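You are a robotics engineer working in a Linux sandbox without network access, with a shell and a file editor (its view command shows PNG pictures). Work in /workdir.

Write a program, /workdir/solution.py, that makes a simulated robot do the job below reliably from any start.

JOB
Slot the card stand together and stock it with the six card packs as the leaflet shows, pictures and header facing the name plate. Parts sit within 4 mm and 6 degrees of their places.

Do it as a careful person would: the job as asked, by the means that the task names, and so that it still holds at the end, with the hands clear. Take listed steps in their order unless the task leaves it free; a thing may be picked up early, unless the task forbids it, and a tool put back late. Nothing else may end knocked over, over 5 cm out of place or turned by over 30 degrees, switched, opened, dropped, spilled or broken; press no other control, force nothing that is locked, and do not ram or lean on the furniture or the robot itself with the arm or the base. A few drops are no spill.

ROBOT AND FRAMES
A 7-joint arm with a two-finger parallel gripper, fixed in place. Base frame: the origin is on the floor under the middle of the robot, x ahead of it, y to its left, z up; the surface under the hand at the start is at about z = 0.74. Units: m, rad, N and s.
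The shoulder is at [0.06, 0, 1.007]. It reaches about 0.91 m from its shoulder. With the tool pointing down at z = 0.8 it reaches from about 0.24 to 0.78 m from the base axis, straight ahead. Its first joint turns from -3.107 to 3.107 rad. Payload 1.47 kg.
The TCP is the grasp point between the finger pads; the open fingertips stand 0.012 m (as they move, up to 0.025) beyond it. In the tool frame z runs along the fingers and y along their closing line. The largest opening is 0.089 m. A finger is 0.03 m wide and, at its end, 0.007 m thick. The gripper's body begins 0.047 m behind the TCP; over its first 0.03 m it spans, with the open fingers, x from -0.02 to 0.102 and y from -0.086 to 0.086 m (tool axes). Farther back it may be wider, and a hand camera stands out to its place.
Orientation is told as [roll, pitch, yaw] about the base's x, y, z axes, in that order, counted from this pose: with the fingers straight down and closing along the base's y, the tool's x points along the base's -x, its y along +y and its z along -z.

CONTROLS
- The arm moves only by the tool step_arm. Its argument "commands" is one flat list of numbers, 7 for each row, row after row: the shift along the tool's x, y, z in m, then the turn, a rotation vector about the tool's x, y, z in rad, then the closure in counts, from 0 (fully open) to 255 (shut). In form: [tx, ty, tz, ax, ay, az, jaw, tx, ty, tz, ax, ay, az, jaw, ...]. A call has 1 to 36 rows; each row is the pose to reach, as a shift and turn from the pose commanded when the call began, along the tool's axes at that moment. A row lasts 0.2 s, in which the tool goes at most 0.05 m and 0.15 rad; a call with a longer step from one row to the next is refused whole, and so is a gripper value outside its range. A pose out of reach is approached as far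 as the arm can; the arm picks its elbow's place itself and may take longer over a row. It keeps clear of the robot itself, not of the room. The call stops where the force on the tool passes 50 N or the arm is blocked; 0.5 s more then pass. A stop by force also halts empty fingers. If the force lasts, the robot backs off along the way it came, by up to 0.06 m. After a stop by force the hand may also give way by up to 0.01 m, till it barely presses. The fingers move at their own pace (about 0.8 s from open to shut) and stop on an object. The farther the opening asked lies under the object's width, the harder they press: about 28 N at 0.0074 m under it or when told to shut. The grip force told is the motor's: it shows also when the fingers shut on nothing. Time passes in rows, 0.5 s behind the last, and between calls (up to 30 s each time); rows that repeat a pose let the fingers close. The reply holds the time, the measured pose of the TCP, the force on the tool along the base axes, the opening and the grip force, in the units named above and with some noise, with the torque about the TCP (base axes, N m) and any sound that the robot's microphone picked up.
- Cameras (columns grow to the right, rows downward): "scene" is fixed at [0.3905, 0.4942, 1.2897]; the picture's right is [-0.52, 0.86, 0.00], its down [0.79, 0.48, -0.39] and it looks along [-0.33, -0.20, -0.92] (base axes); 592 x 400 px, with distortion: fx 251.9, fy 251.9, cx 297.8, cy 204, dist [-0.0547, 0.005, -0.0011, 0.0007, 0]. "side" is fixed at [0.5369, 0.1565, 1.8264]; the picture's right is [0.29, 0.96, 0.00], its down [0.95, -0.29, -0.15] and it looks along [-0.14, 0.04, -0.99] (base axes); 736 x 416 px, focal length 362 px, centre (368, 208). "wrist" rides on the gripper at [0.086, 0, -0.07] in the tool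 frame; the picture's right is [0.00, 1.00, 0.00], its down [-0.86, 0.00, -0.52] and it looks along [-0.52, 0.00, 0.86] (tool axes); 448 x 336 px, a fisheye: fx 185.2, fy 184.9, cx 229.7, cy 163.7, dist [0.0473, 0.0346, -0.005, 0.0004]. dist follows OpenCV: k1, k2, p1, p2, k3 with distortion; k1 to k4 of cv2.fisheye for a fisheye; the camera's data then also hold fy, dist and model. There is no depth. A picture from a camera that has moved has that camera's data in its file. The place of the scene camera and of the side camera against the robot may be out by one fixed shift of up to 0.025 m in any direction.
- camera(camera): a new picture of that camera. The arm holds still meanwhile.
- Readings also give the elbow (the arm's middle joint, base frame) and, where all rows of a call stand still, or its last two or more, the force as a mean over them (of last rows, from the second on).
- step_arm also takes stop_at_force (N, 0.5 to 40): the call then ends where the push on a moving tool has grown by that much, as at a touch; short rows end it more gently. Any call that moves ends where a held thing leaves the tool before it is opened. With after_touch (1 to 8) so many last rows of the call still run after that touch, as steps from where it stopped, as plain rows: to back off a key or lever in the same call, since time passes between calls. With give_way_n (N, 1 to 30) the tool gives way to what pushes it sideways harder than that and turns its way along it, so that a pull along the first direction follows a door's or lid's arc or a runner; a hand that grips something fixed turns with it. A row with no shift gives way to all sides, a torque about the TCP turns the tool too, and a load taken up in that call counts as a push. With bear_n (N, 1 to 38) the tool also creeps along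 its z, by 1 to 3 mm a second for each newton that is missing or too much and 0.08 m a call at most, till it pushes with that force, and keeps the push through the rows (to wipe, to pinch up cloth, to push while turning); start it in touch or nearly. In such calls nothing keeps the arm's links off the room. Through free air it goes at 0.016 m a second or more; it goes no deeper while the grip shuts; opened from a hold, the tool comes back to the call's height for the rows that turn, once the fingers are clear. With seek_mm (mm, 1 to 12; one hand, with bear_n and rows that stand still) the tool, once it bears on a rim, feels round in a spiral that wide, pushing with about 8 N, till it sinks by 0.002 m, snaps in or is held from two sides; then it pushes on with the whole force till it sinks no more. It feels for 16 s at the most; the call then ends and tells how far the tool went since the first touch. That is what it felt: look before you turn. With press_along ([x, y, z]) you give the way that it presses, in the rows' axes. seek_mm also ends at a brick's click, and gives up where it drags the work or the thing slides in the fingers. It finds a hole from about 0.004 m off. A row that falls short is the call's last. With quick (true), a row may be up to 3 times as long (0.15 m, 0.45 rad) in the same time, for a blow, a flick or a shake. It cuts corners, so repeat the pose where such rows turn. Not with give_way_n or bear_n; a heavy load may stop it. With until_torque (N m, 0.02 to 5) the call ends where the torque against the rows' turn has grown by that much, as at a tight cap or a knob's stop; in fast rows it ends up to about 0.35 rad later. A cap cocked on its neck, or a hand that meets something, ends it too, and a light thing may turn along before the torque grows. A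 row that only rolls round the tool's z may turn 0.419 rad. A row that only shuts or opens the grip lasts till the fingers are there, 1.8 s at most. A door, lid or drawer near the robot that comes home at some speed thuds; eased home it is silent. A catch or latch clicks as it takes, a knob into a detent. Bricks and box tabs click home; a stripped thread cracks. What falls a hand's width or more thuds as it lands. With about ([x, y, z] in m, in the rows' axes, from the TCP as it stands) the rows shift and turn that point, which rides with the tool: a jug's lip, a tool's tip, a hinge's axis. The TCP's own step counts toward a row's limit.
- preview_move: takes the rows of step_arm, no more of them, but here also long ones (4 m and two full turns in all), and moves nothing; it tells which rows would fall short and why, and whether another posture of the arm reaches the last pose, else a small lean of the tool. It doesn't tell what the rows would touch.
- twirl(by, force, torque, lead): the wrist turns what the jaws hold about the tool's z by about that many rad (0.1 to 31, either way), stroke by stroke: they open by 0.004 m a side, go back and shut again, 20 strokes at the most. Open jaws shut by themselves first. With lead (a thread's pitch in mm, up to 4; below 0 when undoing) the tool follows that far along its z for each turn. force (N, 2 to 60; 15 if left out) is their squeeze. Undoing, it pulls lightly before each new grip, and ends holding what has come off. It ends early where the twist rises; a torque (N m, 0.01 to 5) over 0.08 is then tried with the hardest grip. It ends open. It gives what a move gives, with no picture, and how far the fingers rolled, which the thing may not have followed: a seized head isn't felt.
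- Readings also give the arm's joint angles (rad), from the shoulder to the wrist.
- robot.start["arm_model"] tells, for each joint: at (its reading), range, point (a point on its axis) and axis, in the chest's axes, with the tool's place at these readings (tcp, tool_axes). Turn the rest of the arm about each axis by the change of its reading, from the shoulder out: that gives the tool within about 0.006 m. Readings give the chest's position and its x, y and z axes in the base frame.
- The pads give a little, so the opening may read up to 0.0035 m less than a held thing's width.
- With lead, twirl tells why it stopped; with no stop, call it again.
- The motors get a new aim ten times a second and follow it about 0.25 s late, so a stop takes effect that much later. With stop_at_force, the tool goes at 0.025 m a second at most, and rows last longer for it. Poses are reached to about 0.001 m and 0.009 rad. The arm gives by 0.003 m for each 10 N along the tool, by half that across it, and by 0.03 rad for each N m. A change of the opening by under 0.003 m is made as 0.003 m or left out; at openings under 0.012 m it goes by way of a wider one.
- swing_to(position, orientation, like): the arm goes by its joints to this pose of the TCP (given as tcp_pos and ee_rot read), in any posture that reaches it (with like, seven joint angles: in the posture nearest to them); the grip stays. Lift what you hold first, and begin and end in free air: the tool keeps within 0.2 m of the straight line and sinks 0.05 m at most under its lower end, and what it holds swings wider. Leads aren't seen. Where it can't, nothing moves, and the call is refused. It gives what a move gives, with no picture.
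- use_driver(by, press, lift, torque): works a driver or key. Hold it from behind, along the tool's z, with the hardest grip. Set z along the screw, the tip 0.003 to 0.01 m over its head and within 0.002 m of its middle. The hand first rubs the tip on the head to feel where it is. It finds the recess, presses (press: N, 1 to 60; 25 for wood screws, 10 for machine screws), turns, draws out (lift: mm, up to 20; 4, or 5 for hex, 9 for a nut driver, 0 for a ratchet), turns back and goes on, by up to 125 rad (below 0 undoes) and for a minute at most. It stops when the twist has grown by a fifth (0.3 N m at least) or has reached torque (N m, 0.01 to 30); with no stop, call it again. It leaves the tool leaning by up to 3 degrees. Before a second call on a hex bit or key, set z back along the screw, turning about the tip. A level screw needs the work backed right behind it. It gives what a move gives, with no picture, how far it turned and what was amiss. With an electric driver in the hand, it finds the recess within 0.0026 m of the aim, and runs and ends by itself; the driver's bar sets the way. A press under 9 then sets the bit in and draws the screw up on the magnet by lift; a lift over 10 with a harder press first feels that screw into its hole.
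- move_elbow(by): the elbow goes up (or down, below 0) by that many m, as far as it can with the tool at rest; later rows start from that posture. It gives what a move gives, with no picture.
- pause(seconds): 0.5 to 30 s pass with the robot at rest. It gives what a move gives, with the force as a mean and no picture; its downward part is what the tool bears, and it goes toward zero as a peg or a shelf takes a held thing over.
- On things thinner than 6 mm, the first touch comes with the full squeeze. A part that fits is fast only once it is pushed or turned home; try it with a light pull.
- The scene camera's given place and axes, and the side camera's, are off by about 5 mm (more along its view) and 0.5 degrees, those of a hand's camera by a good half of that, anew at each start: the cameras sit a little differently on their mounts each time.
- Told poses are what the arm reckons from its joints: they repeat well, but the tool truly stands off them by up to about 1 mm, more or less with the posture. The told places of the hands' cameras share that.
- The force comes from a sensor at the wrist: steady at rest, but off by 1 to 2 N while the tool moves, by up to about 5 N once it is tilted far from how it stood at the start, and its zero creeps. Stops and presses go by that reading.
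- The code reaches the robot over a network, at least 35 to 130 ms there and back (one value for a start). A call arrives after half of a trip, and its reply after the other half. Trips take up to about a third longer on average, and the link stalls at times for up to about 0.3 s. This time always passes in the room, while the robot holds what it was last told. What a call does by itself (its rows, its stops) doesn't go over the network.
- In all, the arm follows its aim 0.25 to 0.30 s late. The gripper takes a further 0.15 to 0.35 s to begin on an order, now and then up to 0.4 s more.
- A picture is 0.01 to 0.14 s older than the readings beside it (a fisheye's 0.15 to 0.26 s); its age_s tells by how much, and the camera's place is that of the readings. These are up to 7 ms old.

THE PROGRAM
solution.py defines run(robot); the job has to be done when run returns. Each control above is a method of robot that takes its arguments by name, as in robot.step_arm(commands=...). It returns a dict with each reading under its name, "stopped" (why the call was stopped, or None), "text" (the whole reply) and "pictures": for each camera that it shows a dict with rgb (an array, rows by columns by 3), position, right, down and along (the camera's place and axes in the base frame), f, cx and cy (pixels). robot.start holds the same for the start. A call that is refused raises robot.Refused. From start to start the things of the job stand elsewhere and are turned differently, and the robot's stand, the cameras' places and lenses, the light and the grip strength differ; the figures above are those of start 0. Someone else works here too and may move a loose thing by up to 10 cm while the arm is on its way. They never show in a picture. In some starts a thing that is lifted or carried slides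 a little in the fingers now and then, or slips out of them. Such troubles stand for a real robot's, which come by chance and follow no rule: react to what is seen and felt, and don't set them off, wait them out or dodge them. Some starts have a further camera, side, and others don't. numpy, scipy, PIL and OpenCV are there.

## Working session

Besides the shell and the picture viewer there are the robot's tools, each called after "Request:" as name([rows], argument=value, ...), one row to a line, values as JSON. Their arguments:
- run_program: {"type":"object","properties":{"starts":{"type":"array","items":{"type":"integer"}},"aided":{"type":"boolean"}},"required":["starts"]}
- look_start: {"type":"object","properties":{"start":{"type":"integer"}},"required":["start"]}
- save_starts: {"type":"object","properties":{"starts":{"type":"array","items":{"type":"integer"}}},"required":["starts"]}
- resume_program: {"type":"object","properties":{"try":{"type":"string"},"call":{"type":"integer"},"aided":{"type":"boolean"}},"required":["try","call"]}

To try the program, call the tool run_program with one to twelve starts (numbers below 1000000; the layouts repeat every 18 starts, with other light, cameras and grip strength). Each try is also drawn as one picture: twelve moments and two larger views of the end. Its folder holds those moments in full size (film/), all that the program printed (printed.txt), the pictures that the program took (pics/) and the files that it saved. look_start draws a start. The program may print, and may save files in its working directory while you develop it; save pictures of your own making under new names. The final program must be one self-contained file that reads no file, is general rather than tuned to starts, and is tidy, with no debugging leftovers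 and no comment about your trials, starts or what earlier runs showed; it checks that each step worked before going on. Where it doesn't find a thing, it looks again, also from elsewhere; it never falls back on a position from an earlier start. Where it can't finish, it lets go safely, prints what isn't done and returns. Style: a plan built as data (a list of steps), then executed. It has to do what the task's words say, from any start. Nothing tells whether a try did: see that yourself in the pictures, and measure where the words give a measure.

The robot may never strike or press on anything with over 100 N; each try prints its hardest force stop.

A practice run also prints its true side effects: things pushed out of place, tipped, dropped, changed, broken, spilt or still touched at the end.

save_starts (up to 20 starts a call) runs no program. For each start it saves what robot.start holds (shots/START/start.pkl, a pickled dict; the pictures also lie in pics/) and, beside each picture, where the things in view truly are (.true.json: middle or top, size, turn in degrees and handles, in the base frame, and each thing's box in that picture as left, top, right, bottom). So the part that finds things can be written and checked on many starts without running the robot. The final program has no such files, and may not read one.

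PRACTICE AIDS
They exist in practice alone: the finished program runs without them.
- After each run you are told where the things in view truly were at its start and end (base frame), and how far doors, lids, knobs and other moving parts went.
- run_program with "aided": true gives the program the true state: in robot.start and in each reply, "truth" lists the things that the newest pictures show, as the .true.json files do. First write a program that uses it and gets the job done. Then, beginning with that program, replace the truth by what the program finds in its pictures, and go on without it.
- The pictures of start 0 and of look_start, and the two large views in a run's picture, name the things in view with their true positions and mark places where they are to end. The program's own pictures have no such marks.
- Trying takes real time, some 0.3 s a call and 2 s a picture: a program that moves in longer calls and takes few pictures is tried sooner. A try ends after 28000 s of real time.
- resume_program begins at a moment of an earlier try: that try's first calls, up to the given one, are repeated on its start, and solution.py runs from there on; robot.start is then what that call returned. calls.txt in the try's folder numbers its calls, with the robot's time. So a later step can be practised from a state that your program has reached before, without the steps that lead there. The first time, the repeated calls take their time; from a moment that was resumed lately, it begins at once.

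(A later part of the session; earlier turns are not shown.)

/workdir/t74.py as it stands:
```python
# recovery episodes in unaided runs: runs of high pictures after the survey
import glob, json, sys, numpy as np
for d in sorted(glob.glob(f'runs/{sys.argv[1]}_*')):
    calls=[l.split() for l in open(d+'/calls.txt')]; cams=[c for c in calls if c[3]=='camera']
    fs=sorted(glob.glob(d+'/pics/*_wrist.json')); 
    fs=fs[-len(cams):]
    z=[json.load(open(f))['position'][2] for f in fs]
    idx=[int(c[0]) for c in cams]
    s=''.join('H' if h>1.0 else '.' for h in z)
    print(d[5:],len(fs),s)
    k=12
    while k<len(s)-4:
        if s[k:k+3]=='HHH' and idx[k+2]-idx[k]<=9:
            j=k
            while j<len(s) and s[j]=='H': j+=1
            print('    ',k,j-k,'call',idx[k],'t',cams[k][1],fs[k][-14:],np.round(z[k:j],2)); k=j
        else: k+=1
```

Request:
run_program(starts=[160,161,162,163,164,165,166,167,168,169,170,171])

```text
start 160: the program ran to its end; ended at 2199 s after 869 calls; force stops 0; side effects: stand strawberry1 on the floor; stand sunflower2 was dropped, not set down; stand strawberry1 was dropped, not set down; picture: runs/082_start160/film.png
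truly, at the start (base frame, m): stand plinth middle [0.524, -0.015, 0.755], turned -90.0 degrees; stepped side middle [0.543, 0.235, 0.824], turned 180.0 degrees; stepped side middle [0.605, 0.234, 0.824], turned 180.0 degrees; low rail middle [0.406, 0.236, 0.771], turned -90.0 degrees; tall rail middle [0.451, 0.235, 0.788], turned -90.0 degrees; tall rail middle [0.496, 0.235, 0.788], turned -90.0 degrees; header panel middle [0.656, 0.234, 0.814], turned -90.0 degrees; divided shelf middle [0.614, -0.297, 0.772], turned 89.0 degrees; strawberry card pack middle [0.471, -0.237, 0.784], turned 95.0 degrees; strawberry card pack middle [0.42, -0.453, 0.75], turned -10.0 degrees; divided shelf middle [0.667, -0.266, 0.772], turned -90.0 degrees; sunflower card pack middle [0.541, -0.292, 0.784], turned -159.0 degrees; sunflower card pack middle [0.38, -0.296, 0.784], turned 103.0 degrees; divided shelf middle [0.664, -0.016, 0.772], turned -90.0 degrees; rose card pack middle [0.425, -0.257, 0.784], turned 95.0 degrees; rose card pack middle [0.551, -0.456, 0.75], turned -172.0 degrees
truly, at the end (base frame, m): stand plinth middle [0.525, -0.015, 0.755], turned -90.0 degrees; stepped side middle [0.526, 0.066, 0.825], turned -90.0 degrees; stepped side middle [0.525, -0.096, 0.825], turned -90.0 degrees; low rail middle [0.473, -0.015, 0.786], turned -90.0 degrees; tall rail middle [0.508, -0.015, 0.803], turned 90.0 degrees; tall rail middle [0.543, -0.015, 0.837], turned 90.0 degrees; header panel middle [0.578, -0.015, 0.897], turned -90.0 degrees; divided shelf middle [0.526, -0.015, 0.83], turned -90.0 degrees; strawberry card pack middle [0.201, 0.106, 0.01], turned 25.0 degrees; strawberry card pack middle [0.49, 0.028, 0.813], turned -90.0 degrees;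 divided shelf middle [0.56, -0.016, 0.864], turned -90.0 degrees; sunflower card pack middle [0.526, 0.029, 0.847], turned -90.0 degrees; sunflower card pack middle [0.525, -0.058, 0.847], turned -91.0 degrees; divided shelf middle [0.491, -0.014, 0.796], turned 90.0 degrees; rose card pack middle [0.563, 0.027, 0.881], turned -88.0 degrees; rose card pack middle [0.56, -0.059, 0.881], turned -90.0 degrees
Stopped at: install strawberry pack, because no strawberry pack can be taken.
Not in place: strawberry pack

start 161: the program ran to its end; ended at 627 s after 326 calls; force stops 0; side effects: none; picture: runs/082_start161/film.png
truly, at the start (base frame, m): stand plinth middle [0.554, 0.123, 0.755], turned 143.0 degrees; stepped side middle [0.393, 0.348, 0.824], turned -133.0 degrees; stepped side middle [0.436, 0.393, 0.824], turned -133.0 degrees; low rail middle [0.3, 0.249, 0.771], turned -43.0 degrees; tall rail middle [0.331, 0.282, 0.788], turned -43.0 degrees; tall rail middle [0.361, 0.315, 0.788], turned -43.0 degrees; header panel middle [0.471, 0.431, 0.814], turned -43.0 degrees; divided shelf middle [0.801, 0.051, 0.772], turned -43.0 degrees; strawberry card pack middle [0.684, -0.015, 0.784], turned -128.0 degrees; strawberry card pack middle [0.79, -0.157, 0.784], turned -145.0 degrees; divided shelf middle [0.926, 0.04, 0.772], turned 116.0 degrees; sunflower card pack middle [0.766, -0.02, 0.784], turned -12.0 degrees; sunflower card pack middle [0.62, -0.053, 0.784], turned -47.0 degrees; divided shelf middle [0.634, 0.251, 0.772], turned 133.0 degrees; rose card pack middle [0.762, -0.117, 0.784], turned -137.0 degrees; rose card pack middle [0.68, -0.111, 0.784], turned 30.0 degrees
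truly, at the end (base frame, m): stand plinth middle [0.554, 0.123, 0.755], turned 143.0 degrees; stepped side middle [0.619, 0.073, 0.825], turned 143.0 degrees; stepped side middle [0.49, 0.172, 0.825], turned 143.0 degrees; low rail middle [0.586, 0.164, 0.786], turned -37.0 degrees; tall rail middle [0.565, 0.136, 0.803], turned -37.0 degrees; tall rail middle [0.543, 0.108, 0.837], turned -37.0 degrees; header panel middle [0.522, 0.081, 0.897], turned 143.0 degrees; divided shelf middle [0.575, 0.15, 0.796], turned 143.0 degrees; strawberry card pack middle [0.542, 0.177, 0.813], turned 143.0 degrees; strawberry card pack middle [0.61, 0.125, 0.813], turned 143.0 degrees; divided shelf middle [0.532, 0.094, 0.864], turned -37.0 degrees; sunflower card pack middle [0.52, 0.149, 0.847], turned 143.0 degrees; sunflower card pack middle [0.59, 0.096, 0.847], turned 142.0 degrees; divided shelf middle [0.554, 0.122, 0.83], turned 143.0 degrees; rose card pack middle [0.499, 0.121, 0.881], turned 143.0 degrees; rose card pack middle [0.567, 0.069, 0.881], turned 143.0 degrees
The stand is built and stocked.

start 162: the program ran to its end; ended at 1112 s after 511 calls; force stops 0; side effects: none; picture: runs/082_start162/film.png
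truly, at the start (base frame, m): stand plinth middle [0.458, 0.323, 0.755], turned 149.0 degrees; stepped side middle [0.274, 0.508, 0.824], turned -135.0 degrees; stepped side middle [0.318, 0.552, 0.824], turned -135.0 degrees; low rail middle [0.178, 0.411, 0.771], turned -45.0 degrees; tall rail middle [0.21, 0.443, 0.788], turned -45.0 degrees; tall rail middle [0.241, 0.475, 0.788], turned -45.0 degrees; header panel middle [0.354, 0.589, 0.814], turned -45.0 degrees; divided shelf middle [0.675, 0.202, 0.772], turned -45.0 degrees; strawberry card pack middle [0.537, 0.148, 0.784], turned -42.0 degrees; strawberry card pack middle [0.574, 0.021, 0.784], turned -49.0 degrees; divided shelf middle [0.807, 0.273, 0.772], turned 7.0 degrees; sunflower card pack middle [0.665, 0.114, 0.784], turned -42.0 degrees; sunflower card pack middle [0.653, 0.047, 0.784], turned -71.0 degrees; divided shelf middle [0.539, 0.42, 0.772], turned -45.0 degrees; rose card pack middle [0.583, 0.195, 0.784], turned -42.0 degrees; rose card pack middle [0.581, -0.047, 0.784], turned -58.0 degrees
truly, at the end (base frame, m): stand plinth middle [0.458, 0.323, 0.755], turned 149.0 degrees; stepped side middle [0.527, 0.281, 0.825], turned 149.0 degrees; stepped side middle [0.389, 0.365, 0.825], turned 149.0 degrees; low rail middle [0.485, 0.368, 0.786], turned -31.0 degrees; tall rail middle [0.467, 0.338, 0.803], turned 149.0 degrees; tall rail middle [0.449, 0.308, 0.837], turned 149.0 degrees; header panel middle [0.431, 0.278, 0.897], turned 149.0 degrees; divided shelf middle [0.44, 0.293, 0.864], turned 149.0 degrees; strawberry card pack middle [0.513, 0.331, 0.813], turned 149.0 degrees; strawberry card pack middle [0.438, 0.374, 0.813], turned 149.0 degrees; divided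 shelf middle [0.475, 0.353, 0.796], turned -31.0 degrees; sunflower card pack middle [0.494, 0.301, 0.847], turned 149.0 degrees; sunflower card pack middle [0.421, 0.345, 0.847], turned 149.0 degrees; divided shelf middle [0.457, 0.323, 0.83], turned -31.0 degrees; rose card pack middle [0.403, 0.316, 0.881], turned 149.0 degrees; rose card pack middle [0.477, 0.271, 0.881], turned 149.0 degrees
The stand is built and stocked.

start 163: the program ran to its end; ended at 1602 s after 642 calls; force stops 0; side effects: stand rose2 on the floor; picture: runs/082_start163/film.png
truly, at the start (base frame, m): stand plinth middle [0.249, 0.343, 0.755], turned -141.0 degrees; stepped side middle [0.088, 0.597, 0.824], turned -131.0 degrees; stepped side middle [0.129, 0.644, 0.824], turned -131.0 degrees; low rail middle [-0.002, 0.494, 0.771], turned -41.0 degrees; tall rail middle [0.027, 0.528, 0.788], turned -41.0 degrees; tall rail middle [0.057, 0.562, 0.788], turned -41.0 degrees; header panel middle [0.162, 0.682, 0.814], turned -41.0 degrees; divided shelf middle [0.514, 0.302, 0.772], turned -38.0 degrees; strawberry card pack middle [0.371, 0.253, 0.784], turned -38.0 degrees; strawberry card pack middle [0.448, 0.076, 0.784], turned 82.0 degrees; divided shelf middle [0.588, 0.32, 0.772], turned -46.0 degrees; sunflower card pack middle [0.474, 0.241, 0.784], turned -125.0 degrees; sunflower card pack middle [0.34, 0.178, 0.784], turned -13.0 degrees; divided shelf middle [0.349, 0.566, 0.772], turned -40.0 degrees; rose card pack middle [0.536, 0.172, 0.784], turned 120.0 degrees; rose card pack middle [0.612, 0.392, 0.784], turned 148.0 degrees
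truly, at the end (base frame, m): stand plinth middle [0.25, 0.343, 0.755], turned -141.0 degrees; stepped side middle [0.313, 0.394, 0.825], turned -141.0 degrees; stepped side middle [0.187, 0.292, 0.825], turned -141.0 degrees; low rail middle [0.217, 0.383, 0.786], turned 39.0 degrees; tall rail middle [0.239, 0.356, 0.803], turned 39.0 degrees; tall rail middle [0.261, 0.329, 0.837], turned 39.0 degrees; header panel middle [0.283, 0.302, 0.897], turned -141.0 degrees; divided shelf middle [0.273, 0.316, 0.864], turned 39.0 degrees; strawberry card pack middle [0.371, 0.253, 0.784], turned -38.0 degrees; strawberry card pack middle [0.448, 0.076, 0.784], turned 82.0 degrees; divided shelf middle [0.25, 0.342, 0.83], turned 39.0 degrees; sunflower card pack middle [0.474, 0.241, 0.784], turned -125.0 degrees; sunflower card pack middle [0.34, 0.178, 0.784], turned -13.0 degrees; divided shelf middle [0.227, 0.37, 0.796], turned -141.0 degrees; rose card pack middle [0.306, 0.343, 0.881], turned -141.0 degrees; rose card pack middle [-0.149, 0.426, 0.01], turned 143.0 degrees
Stopped at: install rose pack, because no rose pack can be taken.
Not in place: rose pack, sunflower pack, sunflower pack, strawberry pack, strawberry pack

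start 164: the program ran to its end; ended at 770 s after 372 calls; force stops 0; side effects: none; picture: runs/082_start164/film.png
truly, at the start (base frame, m): stand plinth middle [0.53, 0.276, 0.755], turned -45.0 degrees; stepped side middle [0.365, 0.464, 0.824], turned -135.0 degrees; stepped side middle [0.409, 0.508, 0.824], turned -135.0 degrees; low rail middle [0.269, 0.368, 0.771], turned -45.0 degrees; tall rail middle [0.301, 0.4, 0.788], turned -45.0 degrees; tall rail middle [0.332, 0.431, 0.788], turned -45.0 degrees; header panel middle [0.445, 0.544, 0.814], turned -45.0 degrees; divided shelf middle [0.764, 0.156, 0.772], turned -45.0 degrees; strawberry card pack middle [0.758, -0.031, 0.784], turned 110.0 degrees; strawberry card pack middle [0.731, -0.146, 0.75], turned -157.0 degrees; divided shelf middle [0.802, 0.035, 0.772], turned 145.0 degrees; sunflower card pack middle [0.887, 0.194, 0.784], turned -26.0 degrees; sunflower card pack middle [0.632, -0.038, 0.784], turned -79.0 degrees; divided shelf middle [0.629, 0.375, 0.772], turned -45.0 degrees; rose card pack middle [0.672, 0.148, 0.784], turned -42.0 degrees; rose card pack middle [0.692, 0.035, 0.784], turned 120.0 degrees
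truly, at the end (base frame, m): stand plinth middle [0.531, 0.276, 0.755], turned -45.0 degrees; stepped side middle [0.473, 0.334, 0.825], turned -45.0 degrees; stepped side middle [0.588, 0.219, 0.825], turned -45.0 degrees; low rail middle [0.494, 0.239, 0.786], turned -45.0 degrees; tall rail middle [0.519, 0.264, 0.803], turned 135.0 degrees; tall rail middle [0.543, 0.289, 0.837], turned 135.0 degrees; header panel middle [0.568, 0.313, 0.897], turned -45.0 degrees; divided shelf middle [0.531, 0.277, 0.83], turned -45.0 degrees; strawberry card pack middle [0.536, 0.222, 0.813], turned -45.0 degrees; strawberry card pack middle [0.475, 0.283, 0.813], turned -45.0 degrees; divided shelf middle [0.556, 0.301, 0.864], turned 135.0 degrees; sunflower card pack middle [0.499, 0.307, 0.847], turned -45.0 degrees; sunflower card pack middle [0.561, 0.246, 0.847], turned -45.0 degrees; divided shelf middle [0.506, 0.253, 0.796], turned 135.0 degrees; rose card pack middle [0.524, 0.332, 0.881], turned -45.0 degrees; rose card pack middle [0.586, 0.271, 0.881], turned -45.0 degrees
The stand is built and stocked.

start 165: the program ran to its end; ended at 719 s after 361 calls; force stops 0; side effects: none; picture: runs/082_start165/film.png
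truly, at the start (base frame, m): stand plinth middle [0.46, 0.205, 0.755], turned -45.0 degrees; stepped side middle [0.295, 0.393, 0.824], turned -135.0 degrees; stepped side middle [0.338, 0.437, 0.824], turned -135.0 degrees; low rail middle [0.198, 0.297, 0.771], turned -45.0 degrees; tall rail middle [0.23, 0.329, 0.788], turned -45.0 degrees; tall rail middle [0.262, 0.361, 0.788], turned -45.0 degrees; header panel middle [0.375, 0.474, 0.814], turned -45.0 degrees; divided shelf middle [0.693, 0.085, 0.772], turned -45.0 degrees; strawberry card pack middle [0.555, 0.032, 0.784], turned -42.0 degrees; strawberry card pack middle [0.631, 0.012, 0.784], turned -53.0 degrees; divided shelf middle [0.803, 0.147, 0.772], turned -142.0 degrees; sunflower card pack middle [0.783, -0.002, 0.784], turned 73.0 degrees; sunflower card pack middle [0.681, -0.029, 0.784], turned -131.0 degrees; divided shelf middle [0.62, 0.226, 0.772], turned 136.0 degrees; rose card pack middle [0.485, -0.048, 0.784], turned -49.0 degrees; rose card pack middle [0.718, -0.082, 0.784], turned -145.0 degrees
truly, at the end (base frame, m): stand plinth middle [0.46, 0.205, 0.755], turned -45.0 degrees; stepped side middle [0.403, 0.263, 0.825], turned -45.0 degrees; stepped side middle [0.518, 0.148, 0.825], turned -45.0 degrees; low rail middle [0.424, 0.169, 0.786], turned 135.0 degrees; tall rail middle [0.448, 0.193, 0.803], turned -45.0 degrees; tall rail middle [0.473, 0.218, 0.837], turned 135.0 degrees; header panel middle [0.498, 0.243, 0.897], turned -45.0 degrees; divided shelf middle [0.486, 0.231, 0.864], turned -45.0 degrees; strawberry card pack middle [0.405, 0.213, 0.813], turned -45.0 degrees; strawberry card pack middle [0.465, 0.151, 0.813], turned -45.0 degrees; divided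 shelf middle [0.437, 0.181, 0.796], turned -45.0 degrees; sunflower card pack middle [0.491, 0.175, 0.847], turned -45.0 degrees; sunflower card pack middle [0.43, 0.235, 0.847], turned -45.0 degrees; divided shelf middle [0.461, 0.207, 0.83], turned -45.0 degrees; rose card pack middle [0.455, 0.262, 0.881], turned -45.0 degrees; rose card pack middle [0.516, 0.201, 0.881], turned -45.0 degrees
The stand is built and stocked.

start 166: the program ran to its end; ended at 663 s after 351 calls; force stops 0; side effects: none; picture: runs/082_start166/film.png
truly, at the start (base frame, m): stand plinth middle [0.495, 0.265, 0.755], turned 56.0 degrees; stepped side middle [0.368, 0.431, 0.824], turned -135.0 degrees; stepped side middle [0.412, 0.475, 0.824], turned -135.0 degrees; low rail middle [0.272, 0.335, 0.771], turned -45.0 degrees; tall rail middle [0.304, 0.366, 0.788], turned -45.0 degrees; tall rail middle [0.336, 0.398, 0.788], turned -45.0 degrees; header panel middle [0.448, 0.512, 0.814], turned -45.0 degrees; divided shelf middle [0.768, 0.124, 0.772], turned -45.0 degrees; strawberry card pack middle [0.63, 0.07, 0.784], turned -42.0 degrees; strawberry card pack middle [0.632, -0.038, 0.784], turned -115.0 degrees; divided shelf middle [0.881, 0.161, 0.772], turned 17.0 degrees; sunflower card pack middle [0.757, 0.035, 0.784], turned -42.0 degrees; sunflower card pack middle [0.757, -0.036, 0.784], turned 126.0 degrees; divided shelf middle [0.679, 0.247, 0.772], turned 44.0 degrees; rose card pack middle [0.676, 0.116, 0.784], turned -42.0 degrees; rose card pack middle [0.722, -0.096, 0.784], turned -129.0 degrees
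truly, at the end (base frame, m): stand plinth middle [0.495, 0.265, 0.755], turned 56.0 degrees; stepped side middle [0.449, 0.199, 0.825], turned 55.0 degrees; stepped side middle [0.541, 0.332, 0.825], turned 55.0 degrees; low rail middle [0.538, 0.236, 0.786], turned 56.0 degrees; tall rail middle [0.509, 0.256, 0.803], turned -124.0 degrees; tall rail middle [0.48, 0.276, 0.837], turned -124.0 degrees; header panel middle [0.452, 0.295, 0.897], turned 56.0 degrees; divided shelf middle [0.523, 0.247, 0.796], turned 55.0 degrees; strawberry card pack middle [0.549, 0.282, 0.813], turned 56.0 degrees; strawberry card pack middle [0.499, 0.211, 0.813], turned 56.0 degrees; divided shelf middle [0.466, 0.286, 0.864], turned 56.0 degrees; sunflower card pack middle [0.52, 0.301, 0.847], turned 56.0 degrees; sunflower card pack middle [0.47, 0.231, 0.847], turned 55.0 degrees; divided shelf middle [0.494, 0.267, 0.83], turned -124.0 degrees; rose card pack middle [0.442, 0.25, 0.881], turned 55.0 degrees; rose card pack middle [0.491, 0.321, 0.881], turned 55.0 degrees
The stand is built and stocked.

start 167: the program ran to its end; ended at 632 s after 328 calls; force stops 0; side effects: none; picture: runs/082_start167/film.png
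truly, at the start (base frame, m): stand plinth middle [0.395, 0.319, 0.755], turned -155.0 degrees; stepped side middle [0.259, 0.5, 0.824], turned -135.0 degrees; stepped side middle [0.303, 0.543, 0.824], turned -135.0 degrees; low rail middle [0.163, 0.403, 0.771], turned -45.0 degrees; tall rail middle [0.194, 0.435, 0.788], turned -45.0 degrees; tall rail middle [0.226, 0.467, 0.788], turned -45.0 degrees; header panel middle [0.339, 0.58, 0.814], turned -45.0 degrees; divided shelf middle [0.63, 0.2, 0.772], turned 146.0 degrees; strawberry card pack middle [0.52, 0.138, 0.784], turned -42.0 degrees; strawberry card pack middle [0.615, -0.035, 0.784], turned 113.0 degrees; divided shelf middle [0.704, 0.237, 0.772], turned -45.0 degrees; sunflower card pack middle [0.789, 0.26, 0.784], turned -92.0 degrees; sunflower card pack middle [0.474, 0.092, 0.784], turned -49.0 degrees; divided shelf middle [0.523, 0.41, 0.772], turned -45.0 degrees; rose card pack middle [0.566, 0.184, 0.784], turned -42.0 degrees; rose card pack middle [0.73, 0.078, 0.784], turned -153.0 degrees
truly, at the end (base frame, m): stand plinth middle [0.395, 0.319, 0.755], turned -155.0 degrees; stepped side middle [0.469, 0.353, 0.825], turned -155.0 degrees; stepped side middle [0.322, 0.285, 0.825], turned -155.0 degrees; low rail middle [0.374, 0.367, 0.786], turned 25.0 degrees; tall rail middle [0.388, 0.334, 0.803], turned 25.0 degrees; tall rail middle [0.403, 0.303, 0.837], turned 25.0 degrees; header panel middle [0.417, 0.271, 0.897], turned -155.0 degrees; divided shelf middle [0.41, 0.286, 0.864], turned 25.0 degrees; strawberry card pack middle [0.421, 0.369, 0.813], turned -155.0 degrees; strawberry card pack middle [0.342, 0.333, 0.813], turned -156.0 degrees; divided shelf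 middle [0.397, 0.318, 0.83], turned 25.0 degrees; sunflower card pack middle [0.357, 0.301, 0.847], turned -155.0 degrees; sunflower card pack middle [0.435, 0.337, 0.847], turned -155.0 degrees; divided shelf middle [0.382, 0.35, 0.796], turned 25.0 degrees; rose card pack middle [0.449, 0.305, 0.881], turned -155.0 degrees; rose card pack middle [0.372, 0.269, 0.881], turned -155.0 degrees
The stand is built and stocked.

start 168: the program ran to its end; ended at 722 s after 377 calls; force stops 0; side effects: none; picture: runs/082_start168/film.png
truly, at the start (base frame, m): stand plinth middle [0.391, 0.175, 0.755], turned 149.0 degrees; stepped side middle [0.287, 0.416, 0.824], turned -135.0 degrees; stepped side middle [0.331, 0.46, 0.824], turned -135.0 degrees; low rail middle [0.191, 0.32, 0.771], turned -45.0 degrees; tall rail middle [0.222, 0.351, 0.788], turned -45.0 degrees; tall rail middle [0.254, 0.383, 0.788], turned -45.0 degrees; header panel middle [0.368, 0.496, 0.814], turned -45.0 degrees; divided shelf middle [0.685, 0.107, 0.772], turned -45.0 degrees; strawberry card pack middle [0.604, 0.064, 0.784], turned -114.0 degrees; strawberry card pack middle [0.598, -0.092, 0.784], turned 120.0 degrees; divided shelf middle [0.731, 0.153, 0.772], turned -45.0 degrees; sunflower card pack middle [0.747, -0.021, 0.784], turned 48.0 degrees; sunflower card pack middle [0.674, 0.001, 0.784], turned 131.0 degrees; divided shelf middle [0.551, 0.326, 0.772], turned -45.0 degrees; rose card pack middle [0.798, 0.154, 0.784], turned 126.0 degrees; rose card pack middle [0.542, 0.0, 0.784], turned -63.0 degrees
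truly, at the end (base frame, m): stand plinth middle [0.391, 0.175, 0.755], turned 149.0 degrees; stepped side middle [0.46, 0.133, 0.825], turned 149.0 degrees; stepped side middle [0.322, 0.216, 0.825], turned 149.0 degrees; low rail middle [0.418, 0.22, 0.786], turned 149.0 degrees; tall rail middle [0.4, 0.19, 0.803], turned -31.0 degrees; tall rail middle [0.382, 0.159, 0.837], turned -31.0 degrees; header panel middle [0.364, 0.13, 0.897], turned 149.0 degrees; divided shelf middle [0.373, 0.144, 0.864], turned 149.0 degrees; strawberry card pack middle [0.446, 0.184, 0.813], turned 149.0 degrees; strawberry card pack middle [0.372, 0.227, 0.813], turned 149.0 degrees; divided shelf middle [0.391, 0.174, 0.83], turned 149.0 degrees; sunflower card pack middle [0.429, 0.152, 0.847], turned 149.0 degrees; sunflower card pack middle [0.353, 0.196, 0.847], turned 149.0 degrees; divided shelf middle [0.409, 0.204, 0.796], turned -31.0 degrees; rose card pack middle [0.336, 0.167, 0.881], turned 149.0 degrees; rose card pack middle [0.41, 0.123, 0.881], turned 150.0 degrees
The stand is built and stocked.

start 169: the program ran to its end; ended at 722 s after 350 calls; force stops 0; side effects: none; picture: runs/082_start169/film.png
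truly, at the start (base frame, m): stand plinth middle [0.486, 0.253, 0.755], turned -41.0 degrees; stepped side middle [0.39, 0.484, 0.824], turned -137.0 degrees; stepped side middle [0.435, 0.527, 0.824], turned -137.0 degrees; low rail middle [0.291, 0.39, 0.771], turned -47.0 degrees; tall rail middle [0.323, 0.421, 0.788], turned -47.0 degrees; tall rail middle [0.356, 0.452, 0.788], turned -47.0 degrees; header panel middle [0.472, 0.562, 0.814], turned -47.0 degrees; divided shelf middle [0.78, 0.165, 0.772], turned -47.0 degrees; strawberry card pack middle [0.863, 0.063, 0.784], turned 7.0 degrees; strawberry card pack middle [0.634, 0.015, 0.784], turned -52.0 degrees; divided shelf middle [0.91, 0.187, 0.772], turned -93.0 degrees; sunflower card pack middle [0.696, 0.067, 0.784], turned 43.0 degrees; sunflower card pack middle [0.676, 0.145, 0.784], turned -143.0 degrees; divided shelf middle [0.604, 0.38, 0.772], turned 91.0 degrees; rose card pack middle [0.685, -0.096, 0.784], turned 124.0 degrees; rose card pack middle [0.741, -0.053, 0.784], turned 55.0 degrees
truly, at the end (base frame, m): stand plinth middle [0.486, 0.253, 0.755], turned -41.0 degrees; stepped side middle [0.425, 0.306, 0.825], turned -41.0 degrees; stepped side middle [0.547, 0.199, 0.825], turned -41.0 degrees; low rail middle [0.451, 0.213, 0.786], turned 139.0 degrees; tall rail middle [0.475, 0.24, 0.803], turned -41.0 degrees; tall rail middle [0.498, 0.266, 0.837], turned 139.0 degrees; header panel middle [0.521, 0.292, 0.897], turned -41.0 degrees; divided shelf middle [0.464, 0.227, 0.796], turned -41.0 degrees; strawberry card pack middle [0.495, 0.198, 0.813], turned -41.0 degrees; strawberry card pack middle [0.429, 0.255, 0.813], turned -41.0 degrees; divided shelf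 middle [0.51, 0.279, 0.864], turned -41.0 degrees; sunflower card pack middle [0.453, 0.28, 0.847], turned -41.0 degrees; sunflower card pack middle [0.518, 0.224, 0.847], turned -41.0 degrees; divided shelf middle [0.487, 0.253, 0.83], turned 139.0 degrees; rose card pack middle [0.476, 0.307, 0.881], turned -42.0 degrees; rose card pack middle [0.542, 0.25, 0.881], turned -41.0 degrees
The stand is built and stocked.

start 170: the program ran to its end; ended at 841 s after 425 calls; force stops 0; side effects: none; picture: runs/082_start170/film.png
truly, at the start (base frame, m): stand plinth middle [0.448, 0.146, 0.755], turned 78.0 degrees; stepped side middle [0.33, 0.358, 0.824], turned -135.0 degrees; stepped side middle [0.374, 0.402, 0.824], turned -135.0 degrees; low rail middle [0.233, 0.262, 0.771], turned -45.0 degrees; tall rail middle [0.265, 0.293, 0.788], turned -45.0 degrees; tall rail middle [0.297, 0.325, 0.788], turned -45.0 degrees; header panel middle [0.41, 0.438, 0.814], turned -45.0 degrees; divided shelf middle [0.728, 0.049, 0.772], turned -45.0 degrees; strawberry card pack middle [0.804, -0.071, 0.784], turned 41.0 degrees; strawberry card pack middle [0.766, -0.183, 0.753], turned 75.0 degrees; divided shelf middle [0.861, 0.091, 0.772], turned -148.0 degrees; sunflower card pack middle [0.718, -0.039, 0.784], turned -42.0 degrees; sunflower card pack middle [0.577, -0.03, 0.784], turned 32.0 degrees; divided shelf middle [0.594, 0.269, 0.772], turned -45.0 degrees; rose card pack middle [0.636, 0.042, 0.784], turned -42.0 degrees; rose card pack middle [0.653, -0.088, 0.784], turned 95.0 degrees
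truly, at the end (base frame, m): stand plinth middle [0.448, 0.146, 0.755], turned 78.0 degrees; stepped side middle [0.431, 0.067, 0.825], turned 78.0 degrees; stepped side middle [0.465, 0.225, 0.825], turned 78.0 degrees; low rail middle [0.5, 0.135, 0.786], turned 78.0 degrees; tall rail middle [0.465, 0.142, 0.803], turned -102.0 degrees; tall rail middle [0.431, 0.149, 0.837], turned 78.0 degrees; header panel middle [0.397, 0.157, 0.897], turned 78.0 degrees; divided shelf middle [0.414, 0.153, 0.864], turned 78.0 degrees; strawberry card pack middle [0.491, 0.18, 0.813], turned 78.0 degrees; strawberry card pack middle [0.474, 0.096, 0.813], turned 78.0 degrees; divided shelf middle [0.482, 0.138, 0.796], turned -102.0 degrees; sunflower card pack middle [0.457, 0.188, 0.847], turned 78.0 degrees; sunflower card pack middle [0.439, 0.105, 0.847], turned 78.0 degrees; divided shelf middle [0.447, 0.146, 0.83], turned 78.0 degrees; rose card pack middle [0.404, 0.111, 0.881], turned 78.0 degrees; rose card pack middle [0.423, 0.196, 0.881], turned 78.0 degrees
The stand is built and stocked.

start 171: the program ran to its end; ended at 698 s after 371 calls; force stops 0; side effects: none; picture: runs/082_start171/film.png
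truly, at the start (base frame, m): stand plinth middle [0.486, 0.257, 0.755], turned 54.0 degrees; stepped side middle [0.307, 0.453, 0.824], turned -131.0 degrees; stepped side middle [0.348, 0.5, 0.824], turned -131.0 degrees; low rail middle [0.218, 0.35, 0.771], turned -41.0 degrees; tall rail middle [0.248, 0.384, 0.788], turned -41.0 degrees; tall rail middle [0.277, 0.418, 0.788], turned -41.0 degrees; header panel middle [0.382, 0.539, 0.814], turned -41.0 degrees; divided shelf middle [0.727, 0.174, 0.772], turned -41.0 degrees; strawberry card pack middle [0.593, 0.111, 0.784], turned -38.0 degrees; strawberry card pack middle [0.676, 0.002, 0.784], turned 20.0 degrees; divided shelf middle [0.84, 0.242, 0.772], turned 23.0 degrees; sunflower card pack middle [0.723, 0.085, 0.784], turned -38.0 degrees; sunflower card pack middle [0.555, 0.049, 0.784], turned 62.0 degrees; divided shelf middle [0.565, 0.404, 0.772], turned -47.0 degrees; rose card pack middle [0.584, -0.031, 0.784], turned -49.0 degrees; rose card pack middle [0.771, 0.024, 0.784], turned -135.0 degrees
truly, at the end (base frame, m): stand plinth middle [0.485, 0.257, 0.755], turned 54.0 degrees; stepped side middle [0.437, 0.192, 0.825], turned 54.0 degrees; stepped side middle [0.533, 0.323, 0.825], turned 54.0 degrees; low rail middle [0.528, 0.226, 0.786], turned 54.0 degrees; tall rail middle [0.499, 0.247, 0.803], turned -126.0 degrees; tall rail middle [0.471, 0.268, 0.837], turned 54.0 degrees; header panel middle [0.443, 0.289, 0.897], turned 54.0 degrees; divided shelf middle [0.457, 0.279, 0.864], turned 54.0 degrees; strawberry card pack middle [0.487, 0.202, 0.813], turned 53.0 degrees; strawberry card pack middle [0.539, 0.271, 0.813], turned 53.0 degrees; divided shelf middle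 [0.484, 0.258, 0.83], turned 54.0 degrees; sunflower card pack middle [0.511, 0.292, 0.847], turned 53.0 degrees; sunflower card pack middle [0.459, 0.222, 0.847], turned 54.0 degrees; divided shelf middle [0.512, 0.237, 0.796], turned 54.0 degrees; rose card pack middle [0.432, 0.244, 0.881], turned 53.0 degrees; rose card pack middle [0.483, 0.313, 0.881], turned 53.0 degrees
The stand is built and stocked.
```

```bash
cd /workdir && python3 t74.py 082 && sed -n 520,2300p solution.py | grep -n "^def \|^class \|^    def \|^# ---" | head -150
```

```text
082_start160 282 HHHHHHHHHHH..................HHHHH..HH..H....H...................HH.H..HH.H..HHHH.....HH.H..HHH..........HH.H......HHHHHHHHHHHHHHHHHHH...............HHHHHHHHHHHHHHHHHHHHHHHHHHHHHHHHHHHHHHHHHHHHHHHHHHHHHHHHHHHHHHHHHHHHHHHHHHHHHHHHHHHHHHHHHHHHHHHHHHHHHHHHHHHHHHHHHHHHHHHHHHHHHHHHHHHHH
     29 5 call 97 t 212.4 121_wrist.json [1.02 1.01 1.07 1.07 1.07]
     77 4 call 291 t 628.5 332_wrist.json [1.05 1.05 1.05 1.01]
     92 3 call 346 t 760.8 391_wrist.json [1.05 1.05 1.05]
     115 19 call 435 t 1006.3 485_wrist.json [1.07 1.09 1.07 1.05 1.09 1.09 1.05 1.11 1.09 1.09 1.09 1.11 1.11 1.11
 1.09 1.09 1.09 1.11 1.11]
     149 133 call 542 t 1288.2 596_wrist.json [1.09 1.09 1.09 1.09 1.09 1.09 1.09 1.11 1.09 1.09 1.09 1.11 1.11 1.11
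 1.09 1.09 1.09 1.11 1.11 1.09 1.09 1.09 1.09 1.09 1.09 1.09 1.11 1.09
 1.09 1.09 1.11 1.11 1.11 1.09 1.09 1.09 1.11 1.11 1.09 1.09 1.09 1.09
 1.09 1.09 1.09 1.11 1.09 1.09 1.09 1.11 1.11 1.11 1.09 1.09 1.09 1.11
 1.11 1.09 1.09 1.09 1.09 1.09 1.09 1.09 1.11 1.09 1.09 1.09 1.11 1.11
 1.11 1.09 1.08 1.09 1.11 1.11 1.09 1.08 1.09 1.09 1.09 1.08 1.09 1.11
 1.09 1.09 1.09 1.11 1.11 1.11 1.09 1.09 1.09 1.11 1.11 1.09 1.09 1.09
 1.09 1.09 1.09 1.09 1.11 1.09 1.09 1.09 1.11 1.11 1.11 1.09 1.09 1.09
 1.11 1.11 1.09 1.08 1.08 1.09 1.09 1.09 1.09 1.11 1.09 1.09 1.09 1.11
 1.11 1.11 1.09 1.09 1.09 1.11 1.11]
082_start161 93 HHHHHHHHHHH......................H...HH..H....H.........HH.H..HH.H........HH..........HH..HHH
082_start162 144 HHHHHHHHHHH............HHH..........HHHHHHHH.HHHHHHHHHHHHHHHHHHHHHHHHHHHHHH.H...HH..H....H.............HH.H......HH.H........HH.H............HHH
     23 3 call 79 t 163.9 098_wrist.json [1.02 1.02 1.02]
     38 6 call 137 t 280.2 164_wrist.json [1.03 1.01 1.07 1.07 1.07 1.02]
     47 28 call 171 t 351.3 202_wrist.json [1.02 1.02 1.02 1.02 1.01 1.02 1.02 1.01 1.05 1.04 1.05 1.05 1.04 1.05
 1.05 1.11 1.08 1.08 1.09 1.11 1.11 1.11 1.08 1.09 1.09 1.11 1.11 1.04]
082_start163 222 HHHHHHHHHHH........HHH........HHH..H...HH.HHH..H.......HHHHHHHHHHHHHHHHHHH.........HH.H..HHHHHHHHHHHHHHHHHHHHHHHHHHHHHHHHHHHHHHHHHHHHHHHHHHHHHHHHHHHHHHHHHHHHHHHHHHHHHHHHHHHHHHHHHHHHHHHHHHHHHHHHHHHHHHHHHHHHHHHHHHHHHHHHHHHHH
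     19 3 call 58 t 133.7 074_wrist.json [1.02 1.02 1.02]
     30 3 call 97 t 203.3 120_wrist.json [1.04 1.04 1.04]
     42 3 call 139 t 289.7 168_wrist.json [1.05 1.05 1.05]
     55 19 call 186 t 372.5 219_wrist.json [1.07 1.07 1.07 1.07 1.07 1.07 1.07 1.11 1.09 1.09 1.09 1.11 1.11 1.11
 1.08 1.08 1.09 1.11 1.11]
     89 133 call 294 t 647.5 336_wrist.json [1.05 1.07 1.09 1.09 1.09 1.07 1.05 1.11 1.09 1.08 1.09 1.11 1.11 1.11
 1.09 1.09 1.09 1.11 1.11 1.05 1.06 1.08 1.09 1.09 1.07 1.05 1.11 1.09
 1.08 1.09 1.11 1.11 1.11 1.09 1.09 1.09 1.11 1.11 1.04 1.07 1.09 1.08
 1.09 1.07 1.05 1.11 1.09 1.09 1.09 1.11 1.11 1.11 1.09 1.09 1.09 1.11
 1.11 1.05 1.07 1.09 1.09 1.09 1.07 1.05 1.11 1.09 1.09 1.09 1.11 1.11
 1.11 1.09 1.09 1.09 1.11 1.11 1.04 1.06 1.08 1.09 1.09 1.07 1.04 1.11
 1.09 1.09 1.09 1.11 1.11 1.11 1.09 1.09 1.09 1.11 1.11 1.05 1.07 1.08
 1.09 1.09 1.07 1.05 1.1  1.09 1.09 1.09 1.11 1.11 1.11 1.09 1.09 1.09
 1.11 1.11 1.05 1.07 1.09 1.09 1.09 1.07 1.05 1.11 1.09 1.09 1.09 1.11
 1.11 1.11 1.09 1.08 1.09 1.11 1.11]
082_start164 101 HHHHHHHHHHH......................H...HH..H..............HH........HH.H........HH..................HHH
082_start165 105 HHHHHHHHHHH..........HHH........HHH..H...HH.HHH..H....H.............HH.H..HH.H..HH.H..HH.H............HHH
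     21 3 call 70 t 150.7 088_wrist.json [1.02 1.02 1.02]
     32 3 call 108 t 223.3 132_wrist.json [1.04 1.04 1.04]
     44 3 call 151 t 309.0 181_wrist.json [1.05 1.05 1.05]
082_start166 101 HHHHHHHHHHH.............HHH..........H...HH.HHH..H..............HH.H..HH.H..HH.H..HH.H............HHH
     24 3 call 84 t 186.6 103_wrist.json [1.02 1.02 1.02]
     44 3 call 159 t 326.5 188_wrist.json [1.02 1.02 1.02]
082_start167 93 HHHHHHHHHHH.....HHH..............H...HH..H....H.........HH.H..HH.H..HH....HH..............HHH
     16 3 call 46 t 106.1 059_wrist.json [1.02 1.02 1.02]
082_start168 103 HHHHHHHHHHH.....HHH.......HHH..........H...HH..H..............HH.H......HH.H..HH....HH.H............HHH
     16 3 call 52 t 116.2 067_wrist.json [1.02 1.02 1.02]
     26 3 call 93 t 185.0 115_wrist.json [1.02 1.02 1.02]
082_start169 97 HHHHHHHHHHH......................H.H.HH..H....H.........HH.H..HH.H..HH.H..HH.H................HHH
082_start170 120 HHHHHHHHHHH.......HHH..............H...HH.HHH.HHH..H....H.............HH.H..HH.H........HH.H.....................HH..HHH
     18 3 call 59 t 127.7 074_wrist.json [1.02 1.02 1.02]
     42 3 call 152 t 315.9 181_wrist.json [1.05 1.05 1.05]
     46 3 call 167 t 349.2 198_wrist.json [1.05 1.05 1.05]
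082_start171 107 HHHHHHHHHHH.........HHH..............H...HH..H.........HHH.......HH.H..HH.H..HH.H..HHH..HH.H............HHH
     20 3 call 69 t 151.9 086_wrist.json [1.02 1.02 1.02]
     55 3 call 202 t 401.1 236_wrist.json [1.05 1.05 1.05]
     83 3 call 300 t 574.3 340_wrist.json [1.05 1.05 1.05]
25:def share(found, doubt=2):
31:def amiss(found, least):
37:# ---------------------------------------------------------------- finding things
44:def white_of(pictures):
51:def blue_ground(picture):
59:def mat_frame(points):
98:def hue_numbers(name, points):
108:def skin(family):
128:class Sight:
131:    def __init__(self, picture, white, things):
147:    def cover(self, name, pose, boxes):
163:    def lookup(self, local):
171:    def gains(self, index, hues):
176:    def strange_edges(self):
196:class Hunt:
199:    def __init__(self, sights, family, bench):
206:    def gain(self, poses, count):
219:    def merits(self, poses, count):
223:    def grounded(self, poses):
228:    def seeds(self, count):
247:    def climb(self, poses, sizes, count):
261:    def best(self, poses, count, keep):
277:    def flipped(self, poses):
283:    def candidates(self, level):
294:class Trace(Hunt):
297:    def __init__(self, sights, family, bench):
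302:    def merits(self, poses, count):
317:    def wires(self):
337:    def seeds(self, count):
351:def leeway(body, along, across):
358:def settled(body, angle=2 * DEG, height=2.5 * MM):
368:def has_room(body, things):
376:def find(sights, family, things, hints=(), enough=GOOD_FIT):
383:    def weigh(poses, tipping, hinted=False):
425:def true_turn(pictures, body, things):
455:# ---------------------------------------------------------------- room for the hand
457:class Room:
460:    def __init__(self, bodies):
466:    def gap(self, pose, boxes, enough=0.03):
483:    def arm_gap(self, tool):
487:    def inland(self, points, outline):
492:    def over_mat(self, points, margin):
495:    def hazard(self, points):
503:def radius_of(pose):
507:def to_polar(tool):
519:def from_polar(polar):
525:def within_reach(polar, spare=0.01):
533:def line(start, end, stride=0.02):
541:def strain(tools):
553:def vantage(eye, target, spins, squint=17 * DEG):
566:def arch_over(start, end, height, spin_from, swerve=0.0):
585:def route(room, load, start, end, spin_from, floor):
590:    def gap(tool):
593:    def clear(legs):
596:    def risk(legs):
600:    def sidestep(pose, need, sizes):
623:# ---------------------------------------------------------------- grips
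629:def fingertips(axis, anchor, tilt, side):
636:def grips(boxes, axis, anchor, tilts, depths, offsets=(0,), cost=0.0, copies=(np.eye(4),)):
652:def rim_grips(boxes, axis):
662:def edge_grips(axis, anchor, width, down, depth=2):
674:def panel_grips(shape, height):
682:def side_grips(shape, inward):
712:def grip_of(shape, number):
716:def opening(width, tight=False):
721:class Spot:
728:    def __init__(self, room, shape, pose, way=(0.03 * Z,), taking=False, back=np.zeros(3)):
737:    def cost(self, grip):
742:    def tightness(self, grip):
758:def best_grip(start, goals):
772:def mat_stops(room, shape, bench):
778:    def merit(place):
782:    def free(pose):
799:def fixture_stops(room, shape, fixture):
812:def plan_grip(start, goals, stops, direct=True):
836:def slides(room, body, way):
843:def pushes(room, body):
851:    def free(tool):
867:def rakes(room, body, shape):
889:# ---------------------------------------------------------------- the arm
894:class Arm:
897:    def __init__(self, robot):
903:    def told(self):
907:    def tool(self):
911:    def width(self):
915:    def weight(self):
919:    def winding(self):
924:    def spin(self):
929:    def correct(self, tool):
934:    def call(self, control, **arguments):
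940:    def send(self, poses, **options):
960:    def follow(self, poses, speed):
978:    def move(self, pose, speed=0.06):
981:    def feel(self, pose, force, speed=0.025):
986:    def open_to(self, width):
990:    def raise_elbow(self):
994:    def unwind(self):
1005:    def look(self, mount):
1009:# ---------------------------------------------------------------- the plan
1030:# ---------------------------------------------------------------- keeping track of the bench
1044:def looseness(body):
1049:class Watcher:
1052:    def __init__(self, robot):
1059:    def room(self, *without):
1062:    def loose(self):
1065:    def movable(self):
1070:    def go(self, pose, speed=0.14, floor=MAT + 0.085):
1089:    def spread(self, width):
1100:    def look(self):
1106:    def measure(self, free):
1113:    def refit(self, picture, body, found, start, slack):
1122:    def views(self, sights):
1133:    def circle(self, target, spins=(-100, 0, 100)):
1139:    def tour(self, spins=range(-150, 151, 30)):
1143:    def find_bench(self):
1161:    def calibrate(self, pictures):
1174:    def adjust(self, pictures, mount=False):
1181:    def lose(self, body):
1186:    def hints(self, body):
1194:    def place(self, step):
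1197:    def in_place(self, step, body, distance, angle):
1202:    def read(self, pictures, body):
1209:    def locate(self, pictures, least):
1234:    def search(self, pictures, *targets):
1248:    def survey(self):
1266:    def take_stock(self, target):
1295:# ---------------------------------------------------------------- handling the parts
1304:class Worker(Watcher):
1307:    def __init__(self, robot):
1314:    def to_come(self, steps):
1318:    def goals(self, step, room):
1326:    def warn(self, spot):
1332:    def start(self, body, *without):
1339:    def stops(self, room, shape, *keep_off):
1346:    def in_the_way(self, steps):
1351:    def step_for(self, body):
1354:    def aside(self, body, *keep_off):
1365:    def moves(self, step):
1387:    def make_room(self, others, width, *tools):
1393:    def unblock(self, body, others):
1402:    def way_out(self, body):
1414:    def reach_for(self, body):
1427:    def advance(self, moves):
1436:    def confirm(self, body):
1451:    def take(self, body, grip):
1481:    def straighten(self):
1489:    def slack(self, slide, swing):
1496:    def measure_load(self):
1503:    def was_in_slot(self):
1511:    def put(self, goal, step=None):
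```

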